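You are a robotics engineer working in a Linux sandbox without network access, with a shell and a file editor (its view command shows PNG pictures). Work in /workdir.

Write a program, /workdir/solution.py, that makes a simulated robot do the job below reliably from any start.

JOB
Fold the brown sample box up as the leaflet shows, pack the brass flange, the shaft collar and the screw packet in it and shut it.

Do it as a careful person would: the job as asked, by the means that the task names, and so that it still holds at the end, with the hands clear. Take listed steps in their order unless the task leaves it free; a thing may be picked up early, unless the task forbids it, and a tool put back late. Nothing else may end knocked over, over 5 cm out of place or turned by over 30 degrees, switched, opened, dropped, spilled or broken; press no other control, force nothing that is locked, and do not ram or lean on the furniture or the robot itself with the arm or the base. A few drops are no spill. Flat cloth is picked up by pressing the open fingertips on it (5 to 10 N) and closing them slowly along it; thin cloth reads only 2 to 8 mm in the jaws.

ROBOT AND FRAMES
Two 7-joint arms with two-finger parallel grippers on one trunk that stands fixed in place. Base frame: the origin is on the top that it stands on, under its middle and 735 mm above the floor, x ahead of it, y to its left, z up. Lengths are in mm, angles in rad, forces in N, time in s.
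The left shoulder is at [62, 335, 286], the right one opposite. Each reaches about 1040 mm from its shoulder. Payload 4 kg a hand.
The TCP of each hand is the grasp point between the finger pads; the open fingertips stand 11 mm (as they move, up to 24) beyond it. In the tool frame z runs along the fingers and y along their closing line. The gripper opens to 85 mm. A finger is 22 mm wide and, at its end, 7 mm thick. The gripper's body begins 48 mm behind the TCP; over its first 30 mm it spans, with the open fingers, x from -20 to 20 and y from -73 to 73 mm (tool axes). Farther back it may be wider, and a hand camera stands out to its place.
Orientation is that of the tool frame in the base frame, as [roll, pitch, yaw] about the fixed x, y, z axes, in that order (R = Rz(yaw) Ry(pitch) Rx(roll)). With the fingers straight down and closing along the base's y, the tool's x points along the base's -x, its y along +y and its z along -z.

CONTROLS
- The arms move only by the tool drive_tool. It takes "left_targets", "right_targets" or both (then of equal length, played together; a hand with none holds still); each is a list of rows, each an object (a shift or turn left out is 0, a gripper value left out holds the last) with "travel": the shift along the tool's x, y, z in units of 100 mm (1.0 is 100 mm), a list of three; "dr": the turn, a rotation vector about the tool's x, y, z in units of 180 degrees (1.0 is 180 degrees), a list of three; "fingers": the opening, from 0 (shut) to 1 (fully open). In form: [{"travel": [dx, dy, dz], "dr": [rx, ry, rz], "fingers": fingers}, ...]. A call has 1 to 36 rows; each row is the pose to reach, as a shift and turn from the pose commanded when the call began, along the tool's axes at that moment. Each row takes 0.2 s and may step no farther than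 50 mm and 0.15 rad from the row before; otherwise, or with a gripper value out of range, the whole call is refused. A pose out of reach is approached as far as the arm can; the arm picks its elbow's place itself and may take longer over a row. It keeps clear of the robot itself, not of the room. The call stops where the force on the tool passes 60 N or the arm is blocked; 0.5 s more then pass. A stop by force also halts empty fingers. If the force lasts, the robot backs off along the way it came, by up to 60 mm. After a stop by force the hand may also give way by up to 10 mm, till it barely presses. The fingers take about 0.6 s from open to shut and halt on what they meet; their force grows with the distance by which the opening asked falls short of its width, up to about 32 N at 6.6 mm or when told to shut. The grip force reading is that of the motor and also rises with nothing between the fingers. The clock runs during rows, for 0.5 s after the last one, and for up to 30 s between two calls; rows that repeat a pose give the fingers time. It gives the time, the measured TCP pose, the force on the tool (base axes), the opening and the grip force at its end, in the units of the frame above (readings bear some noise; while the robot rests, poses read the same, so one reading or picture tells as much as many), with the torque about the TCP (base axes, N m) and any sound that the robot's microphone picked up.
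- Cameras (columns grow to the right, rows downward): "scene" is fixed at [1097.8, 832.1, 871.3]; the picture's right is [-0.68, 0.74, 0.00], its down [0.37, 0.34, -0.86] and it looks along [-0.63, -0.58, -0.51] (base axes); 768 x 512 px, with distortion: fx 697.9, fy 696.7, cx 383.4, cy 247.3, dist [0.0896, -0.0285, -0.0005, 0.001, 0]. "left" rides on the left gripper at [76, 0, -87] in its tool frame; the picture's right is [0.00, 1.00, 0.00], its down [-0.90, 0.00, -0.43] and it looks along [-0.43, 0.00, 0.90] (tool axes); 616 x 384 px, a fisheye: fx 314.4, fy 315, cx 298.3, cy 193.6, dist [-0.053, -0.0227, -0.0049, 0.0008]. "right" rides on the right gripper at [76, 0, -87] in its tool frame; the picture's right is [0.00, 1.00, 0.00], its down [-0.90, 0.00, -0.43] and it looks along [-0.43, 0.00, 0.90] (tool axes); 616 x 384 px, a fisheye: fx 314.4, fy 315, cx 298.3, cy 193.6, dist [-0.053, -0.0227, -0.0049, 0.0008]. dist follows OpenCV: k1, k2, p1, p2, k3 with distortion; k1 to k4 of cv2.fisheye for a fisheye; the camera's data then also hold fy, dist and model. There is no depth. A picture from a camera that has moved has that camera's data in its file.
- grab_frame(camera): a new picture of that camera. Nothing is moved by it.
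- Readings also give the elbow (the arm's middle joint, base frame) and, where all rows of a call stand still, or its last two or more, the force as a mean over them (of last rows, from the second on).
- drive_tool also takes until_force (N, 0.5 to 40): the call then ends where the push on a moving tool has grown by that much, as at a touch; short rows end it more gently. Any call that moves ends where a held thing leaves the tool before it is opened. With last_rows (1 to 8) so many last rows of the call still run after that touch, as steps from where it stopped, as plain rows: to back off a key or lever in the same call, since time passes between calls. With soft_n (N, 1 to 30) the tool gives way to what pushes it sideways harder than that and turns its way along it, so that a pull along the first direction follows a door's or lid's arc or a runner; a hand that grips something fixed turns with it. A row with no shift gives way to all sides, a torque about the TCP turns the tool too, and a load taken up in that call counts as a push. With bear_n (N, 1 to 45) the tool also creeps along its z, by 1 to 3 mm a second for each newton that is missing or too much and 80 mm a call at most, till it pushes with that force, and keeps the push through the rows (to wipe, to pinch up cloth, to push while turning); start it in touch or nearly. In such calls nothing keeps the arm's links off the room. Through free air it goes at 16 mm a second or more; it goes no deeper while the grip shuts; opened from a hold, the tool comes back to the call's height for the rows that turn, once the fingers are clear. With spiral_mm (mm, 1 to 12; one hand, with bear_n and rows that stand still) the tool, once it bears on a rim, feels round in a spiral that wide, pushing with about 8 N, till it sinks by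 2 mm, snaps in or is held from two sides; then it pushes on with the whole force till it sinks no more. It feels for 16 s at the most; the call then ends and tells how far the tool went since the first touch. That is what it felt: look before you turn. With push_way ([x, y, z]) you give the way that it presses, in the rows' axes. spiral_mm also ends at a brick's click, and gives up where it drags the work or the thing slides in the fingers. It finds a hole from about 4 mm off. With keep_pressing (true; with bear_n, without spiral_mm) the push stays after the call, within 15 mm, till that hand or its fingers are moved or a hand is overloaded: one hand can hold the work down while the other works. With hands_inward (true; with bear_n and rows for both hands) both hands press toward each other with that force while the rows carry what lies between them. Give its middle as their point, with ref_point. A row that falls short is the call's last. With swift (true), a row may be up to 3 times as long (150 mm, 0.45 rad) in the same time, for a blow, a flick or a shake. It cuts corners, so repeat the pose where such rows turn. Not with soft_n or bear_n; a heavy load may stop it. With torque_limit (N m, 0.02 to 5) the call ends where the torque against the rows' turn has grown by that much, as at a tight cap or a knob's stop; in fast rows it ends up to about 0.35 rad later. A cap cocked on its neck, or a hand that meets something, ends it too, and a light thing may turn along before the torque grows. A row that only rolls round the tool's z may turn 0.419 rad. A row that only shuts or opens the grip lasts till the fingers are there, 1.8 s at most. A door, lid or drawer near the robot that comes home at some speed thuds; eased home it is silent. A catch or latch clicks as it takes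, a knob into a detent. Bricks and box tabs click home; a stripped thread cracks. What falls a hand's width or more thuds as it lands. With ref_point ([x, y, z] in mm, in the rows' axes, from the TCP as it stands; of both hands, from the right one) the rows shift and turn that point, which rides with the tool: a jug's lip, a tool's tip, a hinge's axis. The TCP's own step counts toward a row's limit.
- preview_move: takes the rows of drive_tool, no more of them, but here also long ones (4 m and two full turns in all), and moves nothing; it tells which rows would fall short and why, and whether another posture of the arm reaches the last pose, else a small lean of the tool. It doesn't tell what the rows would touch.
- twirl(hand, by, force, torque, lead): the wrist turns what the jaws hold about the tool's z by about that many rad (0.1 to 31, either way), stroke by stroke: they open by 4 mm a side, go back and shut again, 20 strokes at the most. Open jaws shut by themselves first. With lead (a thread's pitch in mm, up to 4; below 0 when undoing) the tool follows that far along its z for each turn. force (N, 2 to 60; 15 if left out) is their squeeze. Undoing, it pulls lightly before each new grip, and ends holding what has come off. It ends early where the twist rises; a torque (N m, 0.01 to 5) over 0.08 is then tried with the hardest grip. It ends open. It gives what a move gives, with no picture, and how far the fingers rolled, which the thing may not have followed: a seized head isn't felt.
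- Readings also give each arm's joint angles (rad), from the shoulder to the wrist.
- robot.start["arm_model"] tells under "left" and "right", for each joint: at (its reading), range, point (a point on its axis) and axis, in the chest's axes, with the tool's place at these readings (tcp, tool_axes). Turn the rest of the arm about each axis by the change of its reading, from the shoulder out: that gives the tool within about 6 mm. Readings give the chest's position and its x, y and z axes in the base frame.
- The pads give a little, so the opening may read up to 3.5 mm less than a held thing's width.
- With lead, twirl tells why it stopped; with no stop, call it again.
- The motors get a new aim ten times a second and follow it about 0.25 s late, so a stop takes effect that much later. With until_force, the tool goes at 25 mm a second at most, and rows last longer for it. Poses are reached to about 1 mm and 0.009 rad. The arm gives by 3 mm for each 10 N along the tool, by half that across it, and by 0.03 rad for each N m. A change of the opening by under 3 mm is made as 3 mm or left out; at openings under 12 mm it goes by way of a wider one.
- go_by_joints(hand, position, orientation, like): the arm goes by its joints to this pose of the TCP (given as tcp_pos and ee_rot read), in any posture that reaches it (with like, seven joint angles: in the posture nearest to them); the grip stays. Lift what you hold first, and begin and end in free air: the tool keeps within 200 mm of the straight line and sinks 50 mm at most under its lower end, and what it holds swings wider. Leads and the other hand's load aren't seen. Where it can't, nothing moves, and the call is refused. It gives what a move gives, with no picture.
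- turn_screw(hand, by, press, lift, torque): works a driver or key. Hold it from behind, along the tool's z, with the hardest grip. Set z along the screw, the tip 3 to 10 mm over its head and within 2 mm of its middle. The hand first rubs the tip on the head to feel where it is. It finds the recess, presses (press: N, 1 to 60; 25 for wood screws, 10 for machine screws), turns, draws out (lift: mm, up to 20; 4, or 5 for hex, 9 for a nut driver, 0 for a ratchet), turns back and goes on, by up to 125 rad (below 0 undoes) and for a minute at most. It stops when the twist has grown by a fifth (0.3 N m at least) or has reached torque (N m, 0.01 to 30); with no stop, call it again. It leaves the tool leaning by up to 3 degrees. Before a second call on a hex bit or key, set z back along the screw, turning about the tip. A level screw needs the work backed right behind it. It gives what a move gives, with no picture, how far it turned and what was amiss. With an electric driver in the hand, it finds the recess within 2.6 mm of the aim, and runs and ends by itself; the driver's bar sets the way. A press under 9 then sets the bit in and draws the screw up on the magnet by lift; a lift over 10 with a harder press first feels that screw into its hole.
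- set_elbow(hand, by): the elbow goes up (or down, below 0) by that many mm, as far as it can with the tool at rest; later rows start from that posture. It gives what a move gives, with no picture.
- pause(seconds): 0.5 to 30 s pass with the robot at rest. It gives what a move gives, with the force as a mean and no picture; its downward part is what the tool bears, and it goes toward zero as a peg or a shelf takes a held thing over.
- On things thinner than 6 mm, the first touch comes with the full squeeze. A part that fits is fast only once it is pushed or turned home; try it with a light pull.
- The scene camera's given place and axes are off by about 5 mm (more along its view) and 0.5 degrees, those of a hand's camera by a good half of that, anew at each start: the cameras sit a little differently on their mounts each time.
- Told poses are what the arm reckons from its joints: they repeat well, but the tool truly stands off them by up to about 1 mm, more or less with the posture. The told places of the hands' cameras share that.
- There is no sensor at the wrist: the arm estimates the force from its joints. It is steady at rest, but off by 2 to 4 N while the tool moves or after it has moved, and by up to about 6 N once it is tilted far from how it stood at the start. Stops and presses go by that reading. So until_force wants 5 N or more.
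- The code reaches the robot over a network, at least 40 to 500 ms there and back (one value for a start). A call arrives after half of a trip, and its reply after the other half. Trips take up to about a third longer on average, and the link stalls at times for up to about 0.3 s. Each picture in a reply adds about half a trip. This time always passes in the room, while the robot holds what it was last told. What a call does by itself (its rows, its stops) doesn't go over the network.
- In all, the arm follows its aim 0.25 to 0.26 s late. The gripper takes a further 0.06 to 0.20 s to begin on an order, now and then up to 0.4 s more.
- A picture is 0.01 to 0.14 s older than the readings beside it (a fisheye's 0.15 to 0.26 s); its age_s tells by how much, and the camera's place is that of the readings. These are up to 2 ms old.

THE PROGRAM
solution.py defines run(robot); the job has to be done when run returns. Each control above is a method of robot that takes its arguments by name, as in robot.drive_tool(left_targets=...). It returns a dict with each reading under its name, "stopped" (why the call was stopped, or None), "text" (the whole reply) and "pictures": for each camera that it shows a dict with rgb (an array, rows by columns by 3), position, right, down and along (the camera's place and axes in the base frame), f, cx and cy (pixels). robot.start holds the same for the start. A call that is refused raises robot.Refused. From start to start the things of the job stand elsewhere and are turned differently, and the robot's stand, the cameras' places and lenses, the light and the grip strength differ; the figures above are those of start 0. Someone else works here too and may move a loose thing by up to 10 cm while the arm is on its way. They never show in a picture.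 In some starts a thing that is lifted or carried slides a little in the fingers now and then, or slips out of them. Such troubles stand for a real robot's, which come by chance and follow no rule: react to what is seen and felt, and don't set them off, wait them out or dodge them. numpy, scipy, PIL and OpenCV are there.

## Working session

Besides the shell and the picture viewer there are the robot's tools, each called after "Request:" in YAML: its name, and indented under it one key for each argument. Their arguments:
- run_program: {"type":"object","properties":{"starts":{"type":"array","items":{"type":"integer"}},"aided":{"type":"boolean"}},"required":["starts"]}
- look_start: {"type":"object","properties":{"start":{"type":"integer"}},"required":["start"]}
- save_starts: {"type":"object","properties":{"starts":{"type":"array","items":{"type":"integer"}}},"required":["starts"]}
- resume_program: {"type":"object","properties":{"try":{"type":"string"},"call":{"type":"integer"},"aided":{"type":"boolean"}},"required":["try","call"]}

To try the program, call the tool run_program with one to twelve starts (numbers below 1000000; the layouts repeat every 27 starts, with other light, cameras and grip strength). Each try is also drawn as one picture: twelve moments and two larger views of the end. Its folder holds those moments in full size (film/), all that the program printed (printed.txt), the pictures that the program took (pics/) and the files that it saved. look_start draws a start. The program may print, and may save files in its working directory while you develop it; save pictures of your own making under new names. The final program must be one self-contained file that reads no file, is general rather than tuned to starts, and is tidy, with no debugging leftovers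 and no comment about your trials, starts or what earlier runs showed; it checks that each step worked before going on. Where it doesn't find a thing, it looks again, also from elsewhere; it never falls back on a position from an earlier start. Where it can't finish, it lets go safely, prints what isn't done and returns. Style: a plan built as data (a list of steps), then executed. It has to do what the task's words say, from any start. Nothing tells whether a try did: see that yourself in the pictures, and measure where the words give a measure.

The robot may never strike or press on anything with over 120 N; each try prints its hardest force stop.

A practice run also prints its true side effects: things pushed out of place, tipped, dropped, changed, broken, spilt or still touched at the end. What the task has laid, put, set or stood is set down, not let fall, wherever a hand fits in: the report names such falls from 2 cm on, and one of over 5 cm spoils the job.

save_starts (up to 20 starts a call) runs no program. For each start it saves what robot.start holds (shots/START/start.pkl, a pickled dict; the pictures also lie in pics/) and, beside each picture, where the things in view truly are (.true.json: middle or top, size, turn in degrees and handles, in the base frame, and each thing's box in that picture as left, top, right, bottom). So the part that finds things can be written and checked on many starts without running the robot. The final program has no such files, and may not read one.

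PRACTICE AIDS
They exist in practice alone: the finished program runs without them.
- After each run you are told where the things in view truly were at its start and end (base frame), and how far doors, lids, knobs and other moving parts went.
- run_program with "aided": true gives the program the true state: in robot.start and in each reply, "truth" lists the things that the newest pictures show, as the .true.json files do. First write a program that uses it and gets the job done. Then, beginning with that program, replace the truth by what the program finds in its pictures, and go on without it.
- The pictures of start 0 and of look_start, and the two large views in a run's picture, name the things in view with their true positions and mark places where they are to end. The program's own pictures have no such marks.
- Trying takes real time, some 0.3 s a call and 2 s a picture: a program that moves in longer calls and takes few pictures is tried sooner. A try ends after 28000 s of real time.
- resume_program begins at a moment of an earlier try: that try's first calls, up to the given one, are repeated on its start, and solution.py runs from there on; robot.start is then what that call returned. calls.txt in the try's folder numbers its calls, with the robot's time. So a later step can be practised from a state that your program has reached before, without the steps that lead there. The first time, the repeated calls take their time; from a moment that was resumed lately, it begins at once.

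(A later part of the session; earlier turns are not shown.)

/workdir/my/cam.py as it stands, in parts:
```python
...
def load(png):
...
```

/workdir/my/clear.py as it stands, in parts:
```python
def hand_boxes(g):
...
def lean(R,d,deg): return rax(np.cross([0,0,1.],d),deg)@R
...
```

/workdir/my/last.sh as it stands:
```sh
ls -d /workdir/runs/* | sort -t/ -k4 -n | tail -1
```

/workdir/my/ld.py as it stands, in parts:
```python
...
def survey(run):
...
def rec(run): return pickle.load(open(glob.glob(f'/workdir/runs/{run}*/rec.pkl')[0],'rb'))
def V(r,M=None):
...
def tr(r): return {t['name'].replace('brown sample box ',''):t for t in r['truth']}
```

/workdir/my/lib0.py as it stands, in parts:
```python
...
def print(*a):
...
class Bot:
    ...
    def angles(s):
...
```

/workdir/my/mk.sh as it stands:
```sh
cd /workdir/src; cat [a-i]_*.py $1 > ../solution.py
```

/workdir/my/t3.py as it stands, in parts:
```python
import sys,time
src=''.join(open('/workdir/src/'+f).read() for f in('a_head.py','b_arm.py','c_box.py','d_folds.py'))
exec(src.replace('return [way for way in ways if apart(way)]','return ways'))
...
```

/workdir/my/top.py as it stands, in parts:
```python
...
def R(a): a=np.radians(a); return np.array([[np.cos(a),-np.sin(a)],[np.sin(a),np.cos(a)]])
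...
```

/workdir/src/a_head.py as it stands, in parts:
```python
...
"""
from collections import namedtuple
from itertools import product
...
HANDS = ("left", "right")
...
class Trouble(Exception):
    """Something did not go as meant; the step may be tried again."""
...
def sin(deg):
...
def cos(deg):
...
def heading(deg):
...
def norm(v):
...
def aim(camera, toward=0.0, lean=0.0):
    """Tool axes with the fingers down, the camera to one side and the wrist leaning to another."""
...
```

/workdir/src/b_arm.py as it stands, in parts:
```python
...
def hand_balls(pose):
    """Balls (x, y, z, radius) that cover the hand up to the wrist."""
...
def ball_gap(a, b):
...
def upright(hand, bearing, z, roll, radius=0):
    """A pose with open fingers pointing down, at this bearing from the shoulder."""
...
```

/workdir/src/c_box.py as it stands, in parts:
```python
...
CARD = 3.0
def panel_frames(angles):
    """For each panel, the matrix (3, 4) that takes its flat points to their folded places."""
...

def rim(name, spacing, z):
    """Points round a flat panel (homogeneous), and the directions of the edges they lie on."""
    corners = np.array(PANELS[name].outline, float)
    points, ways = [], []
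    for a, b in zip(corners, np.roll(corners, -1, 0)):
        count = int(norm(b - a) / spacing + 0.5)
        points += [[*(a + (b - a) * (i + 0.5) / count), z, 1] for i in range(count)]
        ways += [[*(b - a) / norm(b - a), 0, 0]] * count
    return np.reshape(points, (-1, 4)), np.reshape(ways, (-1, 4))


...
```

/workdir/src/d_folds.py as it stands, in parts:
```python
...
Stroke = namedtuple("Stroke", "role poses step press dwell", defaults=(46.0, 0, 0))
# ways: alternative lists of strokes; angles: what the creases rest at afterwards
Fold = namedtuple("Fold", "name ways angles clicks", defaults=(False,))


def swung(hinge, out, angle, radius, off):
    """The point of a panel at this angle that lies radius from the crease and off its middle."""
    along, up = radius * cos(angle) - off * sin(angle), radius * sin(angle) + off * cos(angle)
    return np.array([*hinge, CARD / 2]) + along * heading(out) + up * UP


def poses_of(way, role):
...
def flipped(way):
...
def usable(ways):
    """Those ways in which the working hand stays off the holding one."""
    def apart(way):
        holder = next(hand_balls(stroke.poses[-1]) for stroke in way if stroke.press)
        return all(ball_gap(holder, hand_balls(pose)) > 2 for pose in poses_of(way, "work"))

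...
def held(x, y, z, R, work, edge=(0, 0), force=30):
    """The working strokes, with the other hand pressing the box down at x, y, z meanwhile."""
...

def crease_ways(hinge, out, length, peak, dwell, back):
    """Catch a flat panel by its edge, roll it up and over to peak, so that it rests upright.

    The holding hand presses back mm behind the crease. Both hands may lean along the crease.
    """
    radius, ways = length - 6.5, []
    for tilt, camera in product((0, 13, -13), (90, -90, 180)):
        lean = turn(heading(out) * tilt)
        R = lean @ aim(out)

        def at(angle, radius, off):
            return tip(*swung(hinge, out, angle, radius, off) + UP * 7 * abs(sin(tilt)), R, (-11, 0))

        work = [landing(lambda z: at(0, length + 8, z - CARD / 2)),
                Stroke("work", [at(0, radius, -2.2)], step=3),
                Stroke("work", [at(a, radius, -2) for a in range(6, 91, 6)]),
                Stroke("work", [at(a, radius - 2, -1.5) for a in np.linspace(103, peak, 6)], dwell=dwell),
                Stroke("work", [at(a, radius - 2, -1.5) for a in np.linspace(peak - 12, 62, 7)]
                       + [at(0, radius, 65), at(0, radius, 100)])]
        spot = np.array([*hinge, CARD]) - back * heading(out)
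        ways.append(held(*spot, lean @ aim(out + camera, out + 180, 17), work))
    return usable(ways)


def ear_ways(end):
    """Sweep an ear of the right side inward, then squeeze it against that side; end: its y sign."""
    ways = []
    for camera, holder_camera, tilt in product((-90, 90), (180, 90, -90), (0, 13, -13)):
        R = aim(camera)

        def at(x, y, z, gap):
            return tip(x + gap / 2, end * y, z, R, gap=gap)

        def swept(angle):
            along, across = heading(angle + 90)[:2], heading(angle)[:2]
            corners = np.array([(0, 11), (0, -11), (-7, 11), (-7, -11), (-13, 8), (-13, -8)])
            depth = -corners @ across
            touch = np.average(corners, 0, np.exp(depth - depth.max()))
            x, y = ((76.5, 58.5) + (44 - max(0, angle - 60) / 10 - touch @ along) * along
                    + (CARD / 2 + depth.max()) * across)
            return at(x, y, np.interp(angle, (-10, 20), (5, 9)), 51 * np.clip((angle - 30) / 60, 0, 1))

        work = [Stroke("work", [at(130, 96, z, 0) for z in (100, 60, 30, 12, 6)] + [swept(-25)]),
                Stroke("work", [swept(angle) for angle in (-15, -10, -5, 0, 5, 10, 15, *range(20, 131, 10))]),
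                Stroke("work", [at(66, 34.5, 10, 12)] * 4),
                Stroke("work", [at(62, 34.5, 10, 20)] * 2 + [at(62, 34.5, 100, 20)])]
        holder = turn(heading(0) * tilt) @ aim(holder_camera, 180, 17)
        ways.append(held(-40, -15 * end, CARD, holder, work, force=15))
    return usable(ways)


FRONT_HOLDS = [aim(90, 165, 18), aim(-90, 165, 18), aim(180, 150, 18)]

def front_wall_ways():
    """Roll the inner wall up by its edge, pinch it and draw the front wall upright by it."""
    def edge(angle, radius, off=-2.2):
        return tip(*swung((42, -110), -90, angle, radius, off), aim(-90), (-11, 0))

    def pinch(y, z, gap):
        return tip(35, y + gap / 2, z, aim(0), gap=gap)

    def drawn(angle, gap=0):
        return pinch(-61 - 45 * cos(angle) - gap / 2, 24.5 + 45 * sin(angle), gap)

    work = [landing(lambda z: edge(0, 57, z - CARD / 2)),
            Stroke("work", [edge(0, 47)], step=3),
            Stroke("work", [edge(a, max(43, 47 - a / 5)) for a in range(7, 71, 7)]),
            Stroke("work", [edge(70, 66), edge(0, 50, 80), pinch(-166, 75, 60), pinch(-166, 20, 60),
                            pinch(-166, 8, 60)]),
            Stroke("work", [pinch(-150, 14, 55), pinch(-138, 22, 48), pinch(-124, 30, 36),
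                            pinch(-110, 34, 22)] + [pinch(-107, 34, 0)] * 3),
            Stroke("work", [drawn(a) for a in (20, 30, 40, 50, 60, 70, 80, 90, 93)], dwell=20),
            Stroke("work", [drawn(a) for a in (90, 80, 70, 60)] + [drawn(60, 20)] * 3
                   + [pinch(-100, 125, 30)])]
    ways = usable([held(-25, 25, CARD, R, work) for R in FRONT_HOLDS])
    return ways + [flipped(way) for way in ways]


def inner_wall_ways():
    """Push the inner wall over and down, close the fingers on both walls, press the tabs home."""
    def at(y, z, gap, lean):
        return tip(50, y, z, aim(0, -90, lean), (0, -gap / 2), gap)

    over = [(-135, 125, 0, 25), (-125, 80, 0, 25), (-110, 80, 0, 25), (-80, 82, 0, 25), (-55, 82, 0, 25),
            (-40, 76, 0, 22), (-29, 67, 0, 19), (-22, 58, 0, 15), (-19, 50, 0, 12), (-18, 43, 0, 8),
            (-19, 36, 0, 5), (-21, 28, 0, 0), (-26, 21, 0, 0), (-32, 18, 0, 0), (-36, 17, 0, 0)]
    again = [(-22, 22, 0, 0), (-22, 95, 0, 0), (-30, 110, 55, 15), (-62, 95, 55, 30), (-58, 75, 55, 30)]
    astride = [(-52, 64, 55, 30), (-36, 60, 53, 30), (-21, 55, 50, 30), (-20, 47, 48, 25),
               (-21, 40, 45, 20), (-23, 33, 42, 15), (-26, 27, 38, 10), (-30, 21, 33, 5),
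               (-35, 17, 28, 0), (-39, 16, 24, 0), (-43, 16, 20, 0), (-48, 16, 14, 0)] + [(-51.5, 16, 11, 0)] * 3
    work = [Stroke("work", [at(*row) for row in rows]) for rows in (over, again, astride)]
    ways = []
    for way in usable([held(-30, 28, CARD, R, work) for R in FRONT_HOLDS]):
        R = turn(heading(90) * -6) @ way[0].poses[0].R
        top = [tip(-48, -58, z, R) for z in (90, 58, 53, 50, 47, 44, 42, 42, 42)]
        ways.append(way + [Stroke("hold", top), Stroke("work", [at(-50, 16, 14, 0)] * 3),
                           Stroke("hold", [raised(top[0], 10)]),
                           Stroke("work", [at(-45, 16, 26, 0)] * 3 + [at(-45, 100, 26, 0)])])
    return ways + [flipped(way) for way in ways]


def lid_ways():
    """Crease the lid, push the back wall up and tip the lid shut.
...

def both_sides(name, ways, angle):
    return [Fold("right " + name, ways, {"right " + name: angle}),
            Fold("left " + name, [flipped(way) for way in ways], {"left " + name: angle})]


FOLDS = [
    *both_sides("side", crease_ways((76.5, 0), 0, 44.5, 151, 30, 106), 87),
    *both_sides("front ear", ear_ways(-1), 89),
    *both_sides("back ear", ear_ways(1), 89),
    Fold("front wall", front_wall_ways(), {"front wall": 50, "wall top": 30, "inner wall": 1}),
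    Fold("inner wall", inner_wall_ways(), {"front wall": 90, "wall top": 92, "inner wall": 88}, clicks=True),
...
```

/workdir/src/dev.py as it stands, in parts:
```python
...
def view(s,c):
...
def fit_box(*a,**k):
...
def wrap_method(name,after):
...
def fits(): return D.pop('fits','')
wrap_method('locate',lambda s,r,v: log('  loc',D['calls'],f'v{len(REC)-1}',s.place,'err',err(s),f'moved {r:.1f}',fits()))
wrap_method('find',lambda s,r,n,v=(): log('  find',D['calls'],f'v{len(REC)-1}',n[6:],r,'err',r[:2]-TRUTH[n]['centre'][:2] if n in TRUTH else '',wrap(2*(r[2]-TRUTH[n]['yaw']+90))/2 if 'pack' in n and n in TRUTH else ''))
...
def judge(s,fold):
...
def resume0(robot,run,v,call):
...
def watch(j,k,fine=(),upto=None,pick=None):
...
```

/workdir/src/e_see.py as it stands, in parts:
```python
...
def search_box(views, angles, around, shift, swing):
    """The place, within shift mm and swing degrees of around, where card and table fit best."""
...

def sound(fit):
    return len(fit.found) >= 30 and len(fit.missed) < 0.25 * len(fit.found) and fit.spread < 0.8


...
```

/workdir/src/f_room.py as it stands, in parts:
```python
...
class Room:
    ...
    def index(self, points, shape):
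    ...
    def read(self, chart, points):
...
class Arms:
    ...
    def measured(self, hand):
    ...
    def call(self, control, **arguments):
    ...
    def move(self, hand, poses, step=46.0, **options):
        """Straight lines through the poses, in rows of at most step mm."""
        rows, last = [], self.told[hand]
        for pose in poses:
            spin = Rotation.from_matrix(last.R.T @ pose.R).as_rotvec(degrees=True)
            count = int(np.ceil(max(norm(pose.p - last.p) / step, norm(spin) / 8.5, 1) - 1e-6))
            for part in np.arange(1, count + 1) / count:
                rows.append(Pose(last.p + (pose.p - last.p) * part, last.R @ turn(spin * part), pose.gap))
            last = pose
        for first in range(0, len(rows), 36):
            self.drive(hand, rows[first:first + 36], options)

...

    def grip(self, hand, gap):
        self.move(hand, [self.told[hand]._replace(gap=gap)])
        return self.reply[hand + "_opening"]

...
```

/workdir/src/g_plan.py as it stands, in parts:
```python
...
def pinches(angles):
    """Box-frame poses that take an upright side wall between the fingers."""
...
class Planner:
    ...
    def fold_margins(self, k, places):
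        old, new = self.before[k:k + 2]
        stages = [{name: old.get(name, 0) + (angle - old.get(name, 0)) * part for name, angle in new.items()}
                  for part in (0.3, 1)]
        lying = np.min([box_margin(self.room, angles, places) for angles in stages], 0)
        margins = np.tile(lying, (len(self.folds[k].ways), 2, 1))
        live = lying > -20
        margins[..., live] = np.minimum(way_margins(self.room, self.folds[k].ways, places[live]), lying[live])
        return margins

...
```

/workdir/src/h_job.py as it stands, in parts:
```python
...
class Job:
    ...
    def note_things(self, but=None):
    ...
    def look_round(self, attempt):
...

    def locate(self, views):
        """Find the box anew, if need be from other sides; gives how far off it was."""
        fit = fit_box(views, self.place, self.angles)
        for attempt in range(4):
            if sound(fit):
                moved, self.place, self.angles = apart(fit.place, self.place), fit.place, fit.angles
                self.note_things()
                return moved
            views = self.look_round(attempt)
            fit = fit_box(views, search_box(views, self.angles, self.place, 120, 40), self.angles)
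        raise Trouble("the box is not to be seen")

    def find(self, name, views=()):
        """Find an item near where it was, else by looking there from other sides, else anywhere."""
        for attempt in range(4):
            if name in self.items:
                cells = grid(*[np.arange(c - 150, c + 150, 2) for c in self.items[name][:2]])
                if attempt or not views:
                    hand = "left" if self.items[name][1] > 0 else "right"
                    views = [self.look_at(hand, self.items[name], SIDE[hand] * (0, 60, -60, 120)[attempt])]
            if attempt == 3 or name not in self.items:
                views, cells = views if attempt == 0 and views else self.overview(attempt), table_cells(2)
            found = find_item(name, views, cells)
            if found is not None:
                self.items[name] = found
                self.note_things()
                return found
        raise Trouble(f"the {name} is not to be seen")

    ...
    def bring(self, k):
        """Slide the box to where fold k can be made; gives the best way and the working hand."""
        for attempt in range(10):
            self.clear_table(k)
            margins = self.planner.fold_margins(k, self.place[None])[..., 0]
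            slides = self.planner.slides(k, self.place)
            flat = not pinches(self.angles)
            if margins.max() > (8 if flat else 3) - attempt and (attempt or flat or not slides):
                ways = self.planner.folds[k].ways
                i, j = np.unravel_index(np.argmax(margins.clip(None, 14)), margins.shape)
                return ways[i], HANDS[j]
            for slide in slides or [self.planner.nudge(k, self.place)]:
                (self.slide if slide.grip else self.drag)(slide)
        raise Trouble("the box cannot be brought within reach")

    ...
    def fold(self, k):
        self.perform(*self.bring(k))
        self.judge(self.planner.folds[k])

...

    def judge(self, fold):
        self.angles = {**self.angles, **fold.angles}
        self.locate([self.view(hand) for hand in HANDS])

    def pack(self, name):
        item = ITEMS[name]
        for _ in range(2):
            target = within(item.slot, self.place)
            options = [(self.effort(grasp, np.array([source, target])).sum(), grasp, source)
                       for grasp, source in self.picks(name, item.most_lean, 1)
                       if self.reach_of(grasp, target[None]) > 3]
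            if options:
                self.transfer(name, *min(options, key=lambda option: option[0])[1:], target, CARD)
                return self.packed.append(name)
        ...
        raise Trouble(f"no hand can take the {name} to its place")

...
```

View /workdir/my/a.png

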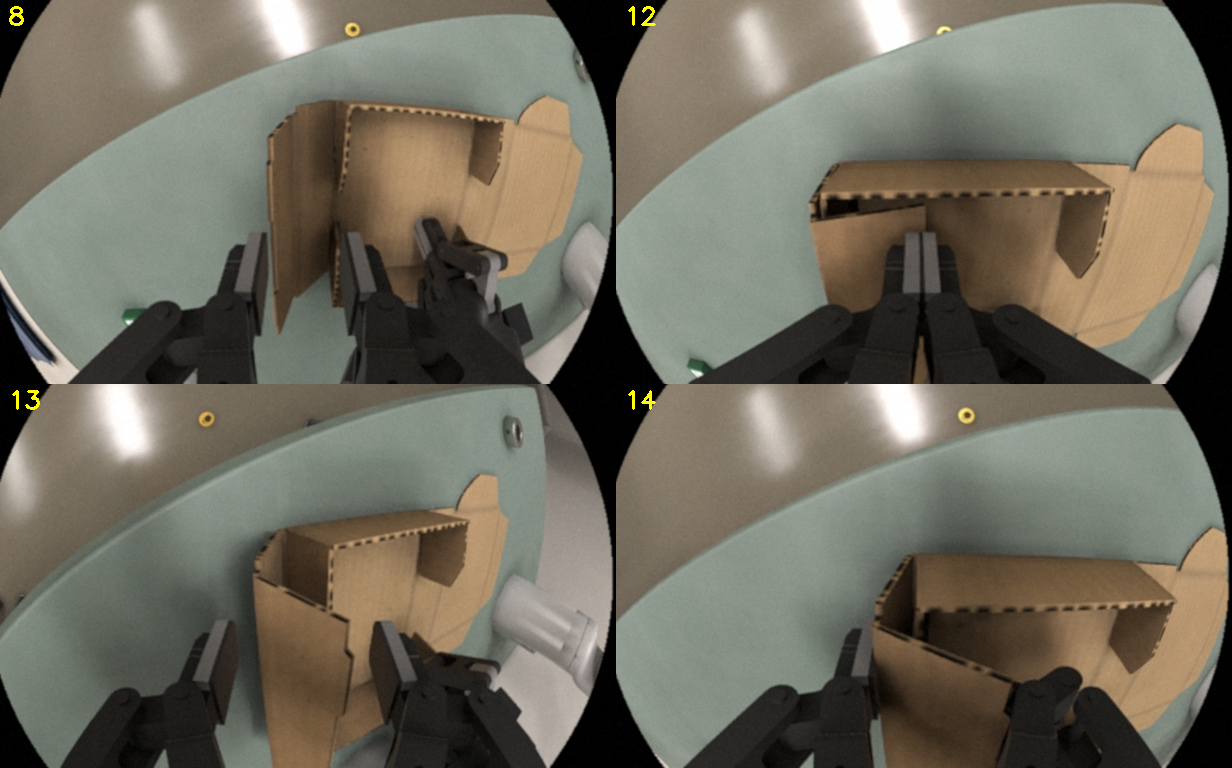

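```bash
cd /workdir/src; python - <<'E'
s=open('d_folds.py').read()
a=s.index("    over = [(-135"); b=s.index("    ways = []\n    for way in usable([held(-30, 28")
s=s[:a]+'''    over = [(-125, 125, 0, 30), (-118, 62, 0, 30), (-100, 62, 0, 30), (-82, 62, 0, 30), (-68, 62, 0, 30),
            (-62, 62, 12, 30), (-58, 62, 12, 30), (-50, 61, 21, 30), (-42, 59, 29, 30), (-35, 56, 35, 30),
            (-29, 52, 40, 30)]
    down = [(-26, 45, 41, 25), (-26, 38, 39, 20), (-28, 31, 36, 15), (-31, 25, 32, 10), (-35, 20, 28, 5),
            (-39, 17, 24, 0), (-43, 16, 20, 0), (-48, 16, 14.5, 0)] + [(-51.5, 16, 11, 0)] * 3
    work = [Stroke("work", [at(*row) for row in over + down])]
'''+s[b:]
open('d_folds.py','w').write(s)
s=open('f_room.py').read()
a=s.index("        for first in range(0, len(rows), 36):"); b=s.index("    def grip(self")
s=s[:a]+'''        while rows:
            rows = rows[self.drive(hand, rows[:36], options):]

    def drive(self, hand, rows, options):
        """One call; gives the number of rows done. Card that slides out of the fingers is no fault."""
        start = self.told[hand]
        targets = [{"travel": (start.R.T @ (row.p - start.p) / 100).tolist(),
                    "dr": (Rotation.from_matrix(start.R.T @ row.R).as_rotvec() / np.pi).tolist(),
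                    "fingers": float(np.clip(row.gap / 85, 0, 1))} for row in rows]
        self.call("drive_tool", **{hand + "_targets": targets}, **options)
        reached, stopped = self.measured(hand)._replace(gap=rows[-1].gap), self.reply["stopped"]
        short = "short by" in self.reply["text"]
        self.told[hand] = reached if stopped or short or "bear_n" in options else rows[-1]
        if stopped and "left the tool" in stopped and not len(self.load[hand]):
            return int(re.search(r"row (\\d+)", stopped)[1]) - 1
        if stopped:
            raise Trouble(f"the {hand} hand was stopped: {stopped}")
        return len(rows)

'''+s[b:]
open('f_room.py','w').write(s)
s=open('a_head.py').read().replace("from collections import","import re\nfrom collections import")
open('a_head.py','w').write(s)
E
grep -h "left the tool" ../runs/*/log.txt | cut -c1-250 | head -5
cat > x1.py <<'E'
@saving
def run(robot):
    j=resume0(robot,'050_start24',15,184); j.angles.update(FOLDS[5].angles); j.locate([j.view(h) for h in HANDS])
    watch(j,6); j.judge(FOLDS[6])
    watch(j,7,fine=(1,3)); j.judge(FOLDS[7])
E
cd ..; sh my/mk.sh "dev.py x1.py"
```

```text
#27 l [231.7  -1.2  12.7] err [-2.4  2.  -0.8]  F [1 1 4] o86 ['stopped in row 2 (left hand): the held thing left the tool; the commanded pose is now the measured one']  |223,-3,2 89/0
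#36 r [-61.5 -20.8  81.3] err [  6.   13.7 -11.5] rot 2.5 F [1 0 0] o29 c7 ['stopped in row 3 (right hand): the held thing left the tool; the commanded pose is now the measured one'] LBE=-7 LFE=10 LS=85 RFE=-1 RS=69 |202,11,1 76/0
#59 l [67.4 30.1 90.6] err [-0.1 -0.5 -1.8]  F [ 0 -2  1] o32 c8 ['stops so far: 1, the hardest at 60 N', 'stopped in row 3 (left hand): the held thing left the tool; the commanded pose is now the measured one'] IW=1 LBE=-7 LFE=7 LS=85 RFE=-1 RS=82 |
#112 l [ 35.2 -50.8  64.2] err [  0.2   7.2 -29. ] rot 1.4 F [ 1 -8 11] o27 c15 ['stopped in row 5 (left hand): the held thing left the tool; the commanded pose is now the measured one'] IW=6 LFE=84 LS=85 RFE=83 RS=83 WT=94 |=217,-10,1 102/0
#118 l [ 37.5 -58.4  93.4]   F [ 1 -2 -1] o24  ['stopped in row 5 (left hand): the held thing left the tool; the commanded pose is now the measured one'] BW=1 FW=75 IW=1 LFE=86 RS=78 WT=22 |=235,-1,1 86/0
```

```bash
cd /workdir/src; python - <<'E'
s=open('f_room.py').read()
s=s.replace('''        while rows:
            rows = rows[self.drive(hand, rows[:36], options):]
''','''        if rows:
            self.move(hand, rows[self.drive(hand, rows[:36], options):], step, **options)
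''')
open('f_room.py','w').write(s)
E
cd ..; sh my/mk.sh "dev.py x1.py"
```

```text
(no output)
```

Request:
resume_program:
  try: "050_start24"
  call: 184
  aided: true

```text
start 24: the program ran to its end; ended at 631 s after 112 calls; force stops 0; side effects: sample flange on the floor; sample flange was dropped, not set down; picture: runs/052_start24/film.png
truly, at the start (base frame, mm): brown sample box middle [193.0, 45.0, 2.0], turned 78.0 degrees; brass flange middle [331.0, -127.0, 9.0], turned -163.0 degrees; brown sample box inside top [191.0, 46.0, 3.0], turned 78.0 degrees; shaft collar middle [108.0, -179.0, 9.0], turned -173.0 degrees; screw packet middle [186.0, 287.0, 9.0], turned -5.0 degrees; brown sample box right front ear middle [298.0, 124.0, 2.0], turned to -0.0 degrees (shut 90.0, open 0.0); brown sample box inner wall middle [325.0, 17.0, 2.0], turned to 0.0 degrees (shut 90.0, open 0.0); brown sample box left front ear middle [257.0, -70.0, 2.0], turned to -0.0 degrees (shut 90.0, open 0.0); brown sample box wall top middle [300.0, 22.0, 2.0], turned to -0.0 degrees (shut 90.0, open 0.0); brown sample box front wall middle [275.0, 28.0, 2.0], turned to -0.0 degrees (shut 90.0, open 0.0); brown sample box right side middle [213.0, 142.0, 2.0], turned to -0.0 degrees (shut 90.0, open 0.0); brown sample box left side middle [172.0, -52.0, 2.0], turned to -0.0 degrees (shut 90.0, open 0.0)
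truly, at the end (base frame, mm): brown sample box middle [225.0, -67.0, 2.0], turned 144.0 degrees; brown sample box inside top [224.0, -69.0, 3.0], turned 144.0 degrees; shaft collar middle [340.0, -320.0, 9.0], turned 171.0 degrees; screw packet middle [186.0, 287.0, 9.0], turned -5.0 degrees; brown sample box inner wall middle [273.0, -2.0, 62.0], turned to 60.0 degrees (shut 90.0, open 0.0); brown sample box left side middle [289.0, -113.0, 24.0], turned to 85.4 degrees (shut 90.0, open 0.0); brown sample box left back ear middle [234.0, -146.0, 26.0], turned to 87.9 degrees (shut 90.0, open 0.0); brown sample box left front ear middle [301.0, -48.0, 26.0], turned to 86.9 degrees (shut 90.0, open 0.0); brown sample box wall top middle [279.0, 6.0, 40.0], turned to 9.8 degrees (shut 90.0, open 0.0); brown sample box front wall middle [270.0, -6.0, 19.0], turned to 51.9 degrees (shut 90.0, open 0.0); brown sample box right back ear middle [148.0, -84.0, 26.0], turned to 89.4 degrees (shut 90.0, open 0.0); brown sample box right front ear middle [220.0, 10.0, 26.0], turned to 87.9 degrees (shut 90.0, open 0.0); brown sample box back wall middle [176.0, -136.0, 2.0], turned to -0.4 degrees (shut 90.0, open 0.0); brown sample box right side middle [162.0, -21.0, 24.0], turned to 84.9 degrees (shut 90.0, open 0.0); brown sample box lid middle [130.0, -200.0, 2.0], turned to 0.2 degrees (shut 90.0, open 0.0); brown sample box left lid wing middle [200.0, -254.0, 2.0], turned to 0.1 degrees (shut 90.0, open 0.0)
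truly, parts that move: brown sample box right front ear turns from 90 (shut) to 0 (open) degrees: -0 at the start, -0 to 97.5 on the way, 87.9 at the end; brown sample box inner wall turns from 90 (shut) to 0 (open) degrees: 0 at the start, -2.6 to 105.8 on the way, 60 at the end; brown sample box left front ear turns from 90 (shut) to 0 (open) degrees: -0 at the start, -0 to 110.9 on the way, 86.9 at the end; brown sample box wall top turns from 90 (shut) to 0 (open) degrees: -0 at the start, -0 to 22.6 on the way, 9.8 at the end; brown sample box front wall turns from 90 (shut) to 0 (open) degrees: -0 at the start, -0 to 91.8 on the way, 51.9 at the end; brown sample box right side turns from 90 (shut) to 0 (open) degrees: -0 at the start, -0 to 84.9 on the way, 84.9 at the end; brown sample box left side turns from 90 (shut) to 0 (open) degrees: -0 at the start, -0 to 85.6 on the way, 85.4 at the end; brown sample box left back ear turns from 90 (shut) to 0 (open) degrees: 88.2 at the start, 87.9 to 88.2 on the way, 87.9 at the end
```

```bash
tail -n +14 $(sh /workdir/my/last.sh)/log.txt
```

```text
inner wall 6 4 0 29
#217 s1w v12 [ -51 -126  123] F [ 1 -2  1] o0 lbe=88 rs=79 ls=86 rfe=89 rbe=90 lfe=88 fw=52 wt=6 iw=18 |=[261 -39 160]
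#219 s1w v13 [ -51 -119   60] F [0 0 0] o0 rs=78
#221 s1w v14 [ -50 -101   61] F [ 1 -3  0] o0 fw=56 wt=7
#223 s1w v15 [-50 -82  61] F [ 0 -3  1] o0 fw=71 iw=20
#225 s1w v16 [-51 -69  61] F [ 0 -2  1] o0 lfe=89 fw=83
#227 s1w v17 [-51 -68  58] F [ 1 -1  2] o12 lfe=90 fw=89
#229 s1w v18 [-51 -64  58] F [ 2 -3  1] o12 rfe=91 fw=91 wt=9 iw=22
#231 s1w v19 [-51 -61  56] F [ 2 -5  4] o21 ls=85 rfe=92 lfe=98 wt=14 iw=36
#233 s1w v20 [-52 -56  53] F [ 1 -5  5] o30 rfe=95 lfe=106 wt=17 iw=44
#235 s1w v21 [-52 -51  49] F [ 1 -3  7] o37 rfe=98 lfe=111 fw=92 wt=20 iw=53
#237 s1w v22 [-52 -46  45] F [ 1 -2  8] o44 rfe=96 lfe=105 fw=91 wt=23 iw=60
#239 s1w v23 [-52 -45  42] F [ 3 -2 14] o45 rs=79 rfe=94 lfe=101 wt=20 iw=74
#241 s1w v24 [-52 -45  40] F [ 3 -4 20] o44 rs=80 rfe=92 lfe=95 wt=14 iw=88
#243 s1w v25 [-52 -46  37] F [ 3 -4 24] o43 rfe=90 lfe=90 fw=89 wt=12 iw=100
#245 s1w v26 [-53 -46  35] F [ 5 -2 25] o43 rs=81 iw=103
#247 s1w v27 [-53 -46  31] F [ 3  0 25] o44 rs=82 rfe=89 iw=106
#249 s1w v28 [-53 -48  27] F [ 1  2 18] o42 rs=81 lfe=89 fw=88 wt=10 iw=101
#251 s1w v29 [-53 -54  22] F [ 1 -1 11] o35 rs=79 fw=89 wt=11 iw=88
#253 s1w v30 [-53 -54  22] F [ 0  1 11] o35 
#255 s1w v31 [-53 -54  22] F [ 1  4 10] o35 fw=88
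#257 s1w v32 [-53 -54  22] F [ 1  3 10] o35 iw=89
#259 s1w v33 [-53 -55  22] F [ 1  3 10] o35 fw=87
#261 s2h v34 [30 28 88] F [ 2 -1 -1] o0 iw=90
#263 s3h v35 [ 48 -59  79] F [ 1 -1  2] o0 rs=80 fw=86 iw=91
#265 s3h v36 [ 48 -59  54] F [ 2  0 15] o0 bw=-1 wt=12 iw=92
#267 s3h v37 [ 48 -60  53] F [ 1  1 25] o0 iw=94 |=[261 -39 159]
#269 s3h v38 [ 48 -61  53] F [ 2  1 33] o0 rs=81 wt=13
#271 s3h v39 [ 48 -62  53] F [ 2  2 37] o0 wt=14 iw=95
#273 s3h v40 [ 48 -63  53] F [ 1  2 43] o0 rs=82 wt=16 |=[260 -39 159]
#275 s3h v41 [ 48 -64  52] F [-1  2 47] o0 wt=18 |=[259 -39 158]
#277 s3h v42 [ 48 -65  52] F [ 0  0 45] o0 wt=19 iw=96 |=[258 -40 158]
#279 s3h v43 [ 48 -66  52] F [-1 -1 43] o0 rs=83 wt=20 iw=97 |=[257 -40 157]
   STOP 280 drive_tool stopped in row 1 (left hand): the held thing left the tool; the commanded pose is now the 
#282 s4w v44 [-50 -57  18] F [ 1  0 -1] o36 rs=85 rfe=88 lfe=88 fw=77 bw=-2 wt=10 iw=74 |=[226 -74 139]
#284 s5h v45 [ 48 -57  90] F [ 1  1 -1] o0 lfe=87 fw=52 bw=2 iw=61 |=[207 -95 142]
#286 s6w v46 [-50 -57 102] F [2 0 1] o36 rbe=89 bw=0 iw=60 |=[225 -67 144]
   JOINTS 294 right [1.86, 0.44, 1.32, 2.22, -0.56, 0.88, -1.58]
  loc 296 v50 [226.5 -67.3 143.8] err [ 1.5 -0.3 -0.2] moved 59.9  109/71/0.76 240/47/0.26
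  true {'lbe': 87, 'rs': 84, 'ls': 85, 'rfe': 87, 'rbe': 89, 'lfe': 86, 'fw': 51, 'wt': 9, 'iw': 60} 
  mine {'rs': 83, 'ls': 87, 'rfe': 90, 'lfe': 90, 'rbe': 91, 'lbe': 89, 'fw': 90, 'wt': 92, 'iw': 88} fmax 47
```

```bash
cd /workdir/src; python - <<'E'
s=open('d_folds.py').read()
s=s.replace('''def crease_ways(hinge, out, length, peak, dwell, back):
    """Catch a flat panel by its edge, roll it up and over to peak, so that it rests upright.

    The holding hand presses back mm behind the crease. Both hands may lean along the crease.
    """''','''def crease_ways(hinge, out, length, peak, dwell, across):
    """Catch a flat panel by its edge, roll it up and over to peak, so that it rests upright.

    The holding hand keeps off a wall that stands across mm from the crease. Both hands may lean.
    """''')
s=s.replace("spot = np.array([*hinge, CARD]) - back * heading(out)","spot = np.array([*hinge, CARD]) - (across - WALL_ROOM[camera]) * heading(out)")
s=s.replace('''def swung(''','''# how far a holding fingertip must stay from the wall that its hand leans over, by the camera's side
WALL_ROOM = {90: 64, -90: 64, 180: 42}


def swung(''',1).replace('''defaults=(False,))


# how far''','''defaults=(False,))
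# how far''')
s=s.replace("ways.append(held(-40, -15 * end, CARD, holder, work, force=15))","ways.append(held(WALL_ROOM[holder_camera] - 76.5, 0, CARD, holder, work, force=15))")
s=s.replace('''[at(130, 96, z, 0) for z in (100, 60, 30, 12, 6)] + [swept(-25)]),''','''[at(140, 86, z, 0) for z in (100, 60, 30, 12, 6)] + [swept(-40), swept(-25)]),''')
s=s.replace('''Stroke("work", [at(62, 34.5, 10, 20)] * 2 + [at(62, 34.5, 100, 20)])]''','''Stroke("work", [at(58, 34.5, 10, 20)] * 2 + [at(55, 34.5, z, 20) for z in (30, 45, 60, 100)])]''')
s=s.replace("FRONT_HOLDS = [aim(90, 165, 18), aim(-90, 165, 18), aim(180, 150, 18)]",'''def front_held(work):
    return usable([held(WALL_ROOM[camera] - 76.5, y, CARD, aim(camera, toward, 18), work)
                   for camera, toward, y in ((90, 165, 30), (-90, 165, 30), (180, 180, 22))])''')
s=s.replace("usable([held(-25, 25, CARD, R, work) for R in FRONT_HOLDS])","front_held(work)").replace("usable([held(-30, 28, CARD, R, work) for R in FRONT_HOLDS])","front_held(work)")
s=s.replace('''# ways: alternative lists of strokes; angles: what the creases rest at afterwards
Fold = namedtuple("Fold", "name ways angles clicks", defaults=(False,))''','''# ways: alternative lists of strokes; angles: what creases rest at afterwards; least: what will do
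Fold = namedtuple("Fold", "name ways angles least")''')
a=s.index("def both_sides(")
s=s[:a]+'''def both_sides(name, ways, angles, least):
    return [Fold(side + name, own_ways, {side + part: angle for part, angle in angles.items()}, least)
            for side, own_ways in (("right ", ways), ("left ", [flipped(way) for way in ways]))]


FOLDS = [
    *both_sides("side", crease_ways((76.5, 0), 0, 44.5, 159, 25, 153),
                {"side": 92, "front ear": -28, "back ear": -28}, 87),
    *both_sides("front ear", ear_ways(-1), {"front ear": 89}, 70),
    *both_sides("back ear", ear_ways(1), {"back ear": 89}, 70),
    Fold("front wall", front_wall_ways(), {"front wall": 51, "wall top": 15, "inner wall": 12}, 35),
    Fold("inner wall", inner_wall_ways(), {"front wall": 90, "wall top": 92, "inner wall": 88}, 80),
    *both_sides("lid wing", crease_ways((72.5, 172), 0, 36.5, 171, 1, 157), {"lid wing": 94}, 86),
    Fold("lid flap", crease_ways((0, 219.5), 90, 37.5, 140, 0, 160), {"lid flap": 77}, 62),
    Fold("lid", lid_ways(), {"back wall": 87, "lid": 91, "lid flap": 88}, 82),
]
TRAY_FOLDS = 8  # these make the open tray; the others shut it
'''
open('d_folds.py','w').write(s)
E
cd ..; cat > my/t8.py <<'E'
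exec(open('/workdir/my/ld.py').read())
_u=usable
def usable(ways):
    out=[]
    for way in ways:
        holder = next(hand_balls(stroke.poses[-1]) for stroke in way if stroke.press)
        out.append(round(min(ball_gap(holder, hand_balls(pose)) for pose in poses_of(way, "work"))))
    print(out); return ways
crease_ways((76.5, 0), 0, 44.5, 159, 25, 153); ear_ways(-1); front_wall_ways(); inner_wall_ways(); crease_ways((72.5, 172), 0, 36.5, 171, 1, 157); crease_ways((0, 219.5), 90, 37.5, 140, 0, 160); usable(lid_ways())
E
python my/t8.py; cat my/t5.py my/clear.py
```

```text
[0, 0, 1, 0, 0, 1, 0, 0, 1]
[18, 8, 31, -8, -23, 9, -8, -23, 9, 18, 8, 31, -8, -23, 9, -8, -23, 9]
[32, 12, 34]
[15, 13, 40]
[-3, -3, 12, -4, -4, 12, -4, -4, 12]
[13, 13, 20, 13, 13, 20, 13, 13, 20]
[25, 25]
exec(open('/workdir/my/ld.py').read())
def fake_room(s,edge=None):
    T=things(s); r=Room(); X,Y=r.cells[...,0],r.cells[...,1]; B=T['brown sample box']['yaw']<0
    table=(X<(500 if B else edge or 300))&(X>(-120 if B else -260))&(Y>-600)&(Y<(400 if B else 560))
    tall=np.zeros_like(table)
    if B:
        L=T.get('leaflet',{'centre':[400,-350],'yaw':-90}); q=(r.cells-[*L['centre'][:2],0])@turn(UP*L['yaw']); tall=(abs(q[...,0])<210)&(abs(q[...,1])<97)
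    r.table=-distance_to(table); r.tall=distance_to(tall)
    r.field=np.minimum(r.field,np.maximum(r.tall[...,None].astype('f4'),r.heights-TALLEST)); r.tall=np.minimum(r.tall,FARTHEST-X)
    return r
def show(P,place):
    for k,f in enumerate(P.folds):
        for sl in P.slides(k,place):
            place=sl.places[-1]; print(' [',sl.hand,len(sl.places),place.astype(int),end=']')
        m=P.fold_margins(k,place[None]); print('',''.join(w[0] for w in f.name.split()),'%.0f'%m.max(),end=';')
    print()
if __name__=='__main__':
  for s in map(int,sys.argv[1:]):
    t=time.time(); r=fake_room(s); b=things(s)["brown sample box"]; place=np.array([*b["centre"][:2],b["yaw"]]); P=Planner(r,FOLDS,place)
    print(s,place,'%.0f s'%(time.time()-t)); show(P,place)
def hand_boxes(g):
    o=42.5*g; t=24-13*g**2.2
    bx=[((0,0,-122),(30,30,24)),((0,0,-75),(18,42,27)),((-46,0,-101),(11,16,19)),((80,0,-101),(20,15,19)),((50,0,-115),(15,8,8)),((57,0,-153),(23,45,12))]
    for s in(-1,1):
        bx+=[((0,s*(o+3.5),t-18),(11,3.5,18)),((0,s*(o+10),t-21),(8,3,15)),((0,s*(o+15),t-44),(18,15,8))]
        y=o+30; y2=63+10*g
        bx+=[((0,s*(y+(y2-y)*k-10),t-50-k*(34+10*g)),(18,10,7)) for k in(0.15,0.4,0.7,1)]
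    return np.array([b[0] for b in bx],float),np.array([b[1] for b in bx],float)
_U=np.array([(x,y,z) for x in(-1,0,1) for y in(-1,0,1) for z in(-1,0,1)],float)
def body(A,q,g):
    c,C,P,_=A.fk(q); m,h=hand_boxes(g)
    pts=(m[:,None]+h[:,None]*_U).reshape(-1,3)@C.T+c
    caps=[(c-C[:,2]*137,P[5],38),(P[5],P[5],58),(P[5],P[3],42),(P[3],P[3],65),(P[3],P[1],48),(P[1],P[1]*[1,1,0],50)]
    sp=np.concatenate([np.c_[np.linspace(a,b,14),np.full(14,r)] for a,b,r in caps])
    return dict(c=c,C=C,m=m,h=h,pts=np.r_[np.c_[pts,np.zeros(len(pts))],sp],sp=sp,hp=pts)
def sdf(Bd,X):
    L=(X[:,:3]-Bd['c'])@Bd['C']; d=np.abs(L[:,None]-Bd['m'])-Bd['h']
    d1=(np.linalg.norm(np.maximum(d,0),axis=2)+np.minimum(d.max(2),0)).min(1)
    d2=(np.linalg.norm(X[:,None,:3]-Bd['sp'][:,:3],axis=2)-Bd['sp'][:,3]).min(1)
    return (np.minimum(d1,d2)-X[:,3]).min()
def clearance(b):
    L,R=[body(b.arm[h],np.array(b.last[h+'_joint angles']),b.last[h+'_opening']/85) for h in('left','right')]
    return min(sdf(L,R['pts']),sdf(R,L['pts']))
def lean(R,d,deg): return rax(np.cross([0,0,1.],d),deg)@R
def at(P,R,pt=(0,0,24.)): return (P-R@np.array(pt,float),R)
STILL=[(None,)]*3
```

```bash
cd /workdir; cat > my/t8.py <<'E'
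exec(open('/workdir/my/ld.py').read())
exec(open('/workdir/my/clear.py').read().split('def body')[0])
def hsdf(pose,X):
    m,h=hand_boxes(pose.gap/85); L=(X-pose.p)@pose.R; d=np.abs(L[:,None]-m)-h
    d1=(np.linalg.norm(np.maximum(d,0),axis=2)+np.minimum(d.max(2),0)).min(1)
    cyl=np.hypot(np.maximum(np.hypot(L[:,0],L[:,1])-38,0),np.maximum(L[:,2]+100,0))
    return np.minimum(d1,cyl).min()
def hpts(pose):
    m,h=hand_boxes(pose.gap/85); P=(m[:,None]+h[:,None]*_U).reshape(-1,3)
    P=np.r_[P,[(38*cos(a),38*sin(a),z) for a in range(0,360,20) for z in range(-100,-260,-20)]]
    return P@pose.R.T+pose.p
def cloud(angles,skip=()):
    F=panel_frames(angles); P=np.vstack([np.r_[rim(n,3,0)[0],rim(n,3,3)[0]]@F[n].T for n in F if not any(s in n for s in skip)]); return P[P[:,2]>8]
def check(ways,angles,skip=()):
    C=cloud(angles); C2=cloud(angles,skip)
    for way in ways:
        H=next(s.poses[-1] for s in way if s.press); W=poses_of(way,'work')
        print(' ball %.0f true %.0f hold-box %.0f work-box %.0f'%(min(ball_gap(hand_balls(H),hand_balls(p)) for p in W),min(min(hsdf(H,hpts(p)),hsdf(p,hpts(H))) for p in W),min(hsdf(p,C) for p in poses_of(way,'hold')[:6]),min(hsdf(p,C2) for p in W)))
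if __name__=='__main__':
    usable=lambda w:w
    print('side'); check(crease_ways((76.5, 0), 0, 44.5, 159, 25, 153)[:6],{'left side':95})
    A={'left side':91,'right side':91,**{s+e:89 for s in('left ','right ') for e in('front ear','back ear')}}
    print('ear'); check(ear_ways(-1)[:9],A,('right side','right front'))
    print('fw'); check(front_wall_ways()[:3],A)
    print('iw'); check(inner_wall_ways()[:3],A,('front ear',))
    A.update({"front wall": 90, "wall top": 92, "inner wall": 88,'left lid wing':100})
    print('wing'); check(crease_ways((72.5, 172), 0, 36.5, 171, 1, 157)[:6],A)
    A['right lid wing']=100
    print('flap'); check(crease_ways((0, 219.5), 90, 37.5, 140, 0, 160)[:6],A)
E
python my/t8.py
```

```text
side
 ball 0 true 0 hold-box 6 work-box 102
 ball 0 true 0 hold-box 6 work-box 102
 ball 1 true 8 hold-box 7 work-box 102
 ball 0 true -0 hold-box 3 work-box 99
 ball 0 true -0 hold-box 3 work-box 99
 ball 1 true 8 hold-box 5 work-box 99
ear
 ball 18 true 11 hold-box 10 work-box 29
 ball 8 true 11 hold-box 7 work-box 29
 ball 31 true 29 hold-box 7 work-box 29
 ball -8 true -1 hold-box 7 work-box 29
 ball -23 true -7 hold-box 5 work-box 29
 ball 9 true 14 hold-box 5 work-box 29
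 ball -8 true -1 hold-box 7 work-box 29
 ball -23 true -7 hold-box 5 work-box 29
 ball 9 true 14 hold-box 5 work-box 29
fw
 ball 32 true 32 hold-box 6 work-box 7
 ball 12 true 7 hold-box 6 work-box 7
 ball 34 true 33 hold-box 5 work-box 7
iw
 ball 15 true 9 hold-box 6 work-box 9
 ball 13 true 9 hold-box 6 work-box 9
 ball 40 true 41 hold-box 5 work-box 9
wing
 ball -3 true -2 hold-box 4 work-box 62
 ball -3 true -2 hold-box 4 work-box 62
 ball 12 true 18 hold-box 3 work-box 62
 ball -4 true -3 hold-box 4 work-box 42
 ball -4 true -3 hold-box 4 work-box 42
 ball 12 true 18 hold-box 2 work-box 42
flap
 ball 13 true 12 hold-box 19 work-box 40
 ball 13 true 12 hold-box 19 work-box 40
 ball 20 true 27 hold-box 13 work-box 40
 ball 13 true 11 hold-box 13 work-box 31
 ball 13 true 11 hold-box 13 work-box 31
 ball 20 true 27 hold-box 9 work-box 31
```

```bash
cd /workdir/src; python - <<'E'
s=open('d_folds.py').read()
s=s.replace("def crease_ways(hinge, out, length, peak, dwell, across):","def crease_ways(hinge, out, length, peak, dwell, across, aside):")
s=s.replace('''    The holding hand keeps off a wall that stands across mm from the crease. Both hands may lean.
''','''    The holding hand keeps off a wall that stands across mm from the crease; where it turns its
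    broad side to that, it stands aside of the working one. Both hands may lean along the crease.
''')
s=s.replace('''(across - WALL_ROOM[camera]) * heading(out)
''','''(across - WALL_ROOM[camera]) * heading(out)
        spot += aside * sin(camera) * heading(out + 90)
''')
s=s.replace("159, 25, 153)","159, 25, 153, 44)").replace("171, 1, 157)","171, 1, 153, 40)").replace("140, 0, 160)","140, 0, 160, 0)")
s=s.replace("hand_balls(pose)) > 2 for","hand_balls(pose)) > 0 for")
open('d_folds.py','w').write(s)
s=open('../my/t8.py').read()
s=s.replace("159, 25, 153)","159, 25, 153, 44)").replace("171, 1, 157)","171, 1, 153, 40)").replace("140, 0, 160)","140, 0, 160, 0)")
open('../my/t8.py','w').write(s)
E
cd ..; python my/t8.py | grep -A6 -E "side|wing"
```

```text
side
 ball 2 true 10 hold-box 6 work-box 102
 ball 2 true 10 hold-box 6 work-box 102
 ball 1 true 8 hold-box 7 work-box 102
 ball 2 true 8 hold-box 3 work-box 99
 ball 3 true 10 hold-box 5 work-box 99
 ball 1 true 8 hold-box 5 work-box 99
--
wing
 ball 8 true 6 hold-box 8 work-box 62
 ball 8 true 6 hold-box 9 work-box 62
 ball 8 true 14 hold-box 3 work-box 62
 ball 7 true 8 hold-box 6 work-box 42
 ball 4 true 4 hold-box 13 work-box 42
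 ball 8 true 14 hold-box 2 work-box 42
```

```bash
cd /workdir/src; python - <<'E'
s=open('d_folds.py').read()
a=s.index("def both_sides(")
s=s[:a]+'''def both_sides(name, ways, angles, least):
    return [Fold(side + name, own_ways, {side + part: angle for part, angle in angles.items()}, {side + name: least})
            for side, own_ways in (("right ", ways), ("left ", [flipped(way) for way in ways]))]


FOLDS = [
    *both_sides("side", crease_ways((76.5, 0), 0, 44.5, 159, 25, 153, 44),
                {"side": 92, "front ear": -28, "back ear": -28}, 87),
    *both_sides("front ear", ear_ways(-1), {"front ear": 89}, 70),
    *both_sides("back ear", ear_ways(1), {"back ear": 89}, 70),
    Fold("front wall", front_wall_ways(), {"front wall": 51, "wall top": 15, "inner wall": 12}, {"front wall": 35}),
    Fold("inner wall", inner_wall_ways(), {"front wall": 90, "wall top": 92, "inner wall": 88},
         {"front wall": 84, "inner wall": 75}),
    *both_sides("lid wing", crease_ways((72.5, 172), 0, 36.5, 171, 1, 153, 40), {"lid wing": 94}, 86),
    Fold("lid flap", crease_ways((0, 219.5), 90, 37.5, 140, 0, 160, 0), {"lid flap": 77}, {"lid flap": 62}),
    Fold("lid", lid_ways(), {"back wall": 87, "lid": 91, "lid flap": 88}, {"back wall": 80, "lid": 84}),
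]
TRAY_FOLDS = 8  # these make the open tray; the others shut it
'''
open('d_folds.py','w').write(s)
s=open('c_box.py').read()
s=s.replace('''def rim(name''','''def part_way(old, new, part):
    return {name: old.get(name, 0) + (angle - old.get(name, 0)) * part for name, angle in new.items()}


def rim(name''',1)
open('c_box.py','w').write(s)
s=open('g_plan.py').read()
a=s.index("        old, new = self.before[k:k + 2]"); b=s.index("        lying =")
s=s[:a]+"        stages = [part_way(*self.before[k:k + 2], part) for part in (0.3, 1)]\n"+s[b:]
open('g_plan.py','w').write(s)
s=open('e_see.py').read()
s=s.replace('''def sound(fit):''','''def best_fit(views, place, shapes):
    """The fit of that one of several shapes which the views bear out best; in doubt, of the first."""
    fits = [fit_box(views, place, angles) for angles in shapes]
    return max(fits, key=lambda fit: len(fit.found) - 2 * len(fit.missed) + 8 * (fit is fits[0]))


def sound(fit):''')
open('e_see.py','w').write(s)
s=open('h_job.py').read()
a=s.index("    def locate(self"); b=s.index("    def find(self")
s=s[:a]+'''    def locate(self, views, shapes=()):
        """Find the box anew, if need be from other sides; gives how far off it was."""
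        shapes = shapes or [self.angles]
        fit = best_fit(views, self.place, shapes)
        for attempt in range(4):
            if sound(fit):
                moved, self.place, self.angles = apart(fit.place, self.place), fit.place, fit.angles
                self.note_things()
                return moved
            views = self.look_round(attempt)
            fit = best_fit(views, search_box(views, fit.angles, self.place, 120, 40), shapes)
        raise Trouble("the box is not to be seen")

'''+s[b:]
a=s.index("    def judge(self"); b=s.index("    def pack(self")
s=s[:a]+'''    def judge(self, k):
        """See how far the creases of this fold have come."""
        fold, before = self.planner.folds[k], self.planner.before[k]
        shapes = [{**self.angles, **part_way(before, fold.angles, part)} for part in (1, 0.75, 0.5, 0.25, 0)]
        self.locate([self.view(hand) for hand in HANDS], shapes)
        for name, least in fold.least.items():
            if self.angles[name] < least:
                raise Trouble(f"the {name} stands at {self.angles[name]:.0f} degrees only")

'''+s[b:]
s=s.replace("self.judge(self.planner.folds[k])","self.judge(k)")
s=s.replace("flat = not pinches(self.angles)","flat = not self.planner.before[k]")
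open('h_job.py','w').write(s)
s=open('dev.py').read()
s=s.replace("wrap_method('locate',lambda s,r,v:","wrap_method('locate',lambda s,r,v,sh=():")
open('dev.py','w').write(s)
E
cd ..; cat > my/t9.py <<'E'
exec(open('/workdir/my/ld.py').read())
def sh(a): return ' '.join(''.join(w[0] for w in n.split())+'=%.0f'%x for n,x in a.items() if abs(x)>2)
before=[{}]
for f in FOLDS: before.append({**before[-1],**f.angles})
for run,v,k in [('048',22,0),('048',29,1),('048',33,2),('048',39,3),('048',43,4),('048',49,5),('050',2,2),('050',6,3),('050',10,4),('051',10,6),('052',49,7)]:
    R=rec(run); views=[V(R[v]),V(R[v+1])]; T={**tr(R[v]),**tr(R[v+1])}; true={n:t['now'] for n,t in T.items() if 'now' in t}
    b=T['brown sample box']; place=np.r_[b['centre'][:2],b['yaw']]+[2,-2,1]
    t=time.time(); fits=[fit_box(views,place,{**{n:a for n,a in true.items() if abs(a)>2},**part_way(before[k],FOLDS[k].angles,p)}) for p in (1,.75,.5,.25,0)]
    print(run,v,FOLDS[k].name,'true',sh({n:true.get(n,0) for n in FOLDS[k].angles}),'%.1fs'%(time.time()-t))
    print('    ',' | '.join(f'{len(f.found)-2*len(f.missed)} '+sh({n:f.angles[n] for n in FOLDS[k].angles}) for f in fits))
E
python my/t9.py
```

```text
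048 22 right side true rs=85 rfe=-8 rbe=-8 0.6s
     102 rs=85 rfe=-28 rbe=-28 | 13 rs=69 rfe=-21 rbe=-21 | 12 rs=58 rfe=-14 rbe=-13 | 14 rs=20 rfe=-7 rbe=-8 | 11 
048 29 left side true ls=92 lfe=-32 lbe=-32 0.8s
     245 ls=93 lfe=-32 lbe=-32 | 125 ls=69 lfe=-23 lbe=-21 | 44 ls=47 lfe=-14 lbe=-14 | 18 ls=23 lfe=-7 lbe=-7 | 19 
048 33 right front ear true  0.9s
     244 rfe=89 | 240 rfe=60 | 237 rfe=30 | 314  | 187 rfe=-28
048 39 left front ear true lfe=-8 0.7s
     249 lfe=89 | 250 lfe=60 | 240 lfe=30 | 233  | 222 lfe=-28
048 43 right back ear true  0.8s
     234 rbe=89 | 238 rbe=60 | 235 rbe=30 | 285  | 170 rbe=-28
048 49 left back ear true lbe=88 0.8s
     226 lbe=89 | 194 lbe=60 | 185 lbe=31 | 163  | 175 lbe=-28
050 2 right front ear true rfe=89 1.4s
     335 rfe=89 | 309 rfe=60 | 302 rfe=30 | 231  | 220 rfe=-28
050 6 left front ear true lfe=88 1.2s
     292 lfe=90 | 284 lfe=60 | 284 lfe=30 | 246 lfe=4 | 240 lfe=-28
050 10 right back ear true rbe=90 0.8s
     325 rbe=91 | 295 rbe=60 | 291 rbe=31 | 236  | 214 rbe=-28
051 10 front wall true fw=52 wt=4 iw=22 1.2s
     268 fw=50 wt=15 iw=12 | 161 fw=39 wt=11 iw=9 | 149 fw=26 wt=8 iw=6 | 85 fw=13 wt=4 iw=3 | 114 
052 49 inner wall true fw=52 wt=10 iw=60 1.0s
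     171 fw=90 wt=92 iw=88 | 109 fw=80 wt=73 iw=69 | 115 fw=70 wt=54 iw=50 | 413 fw=50 wt=36 iw=35 | 151 fw=53 wt=17 iw=14
```

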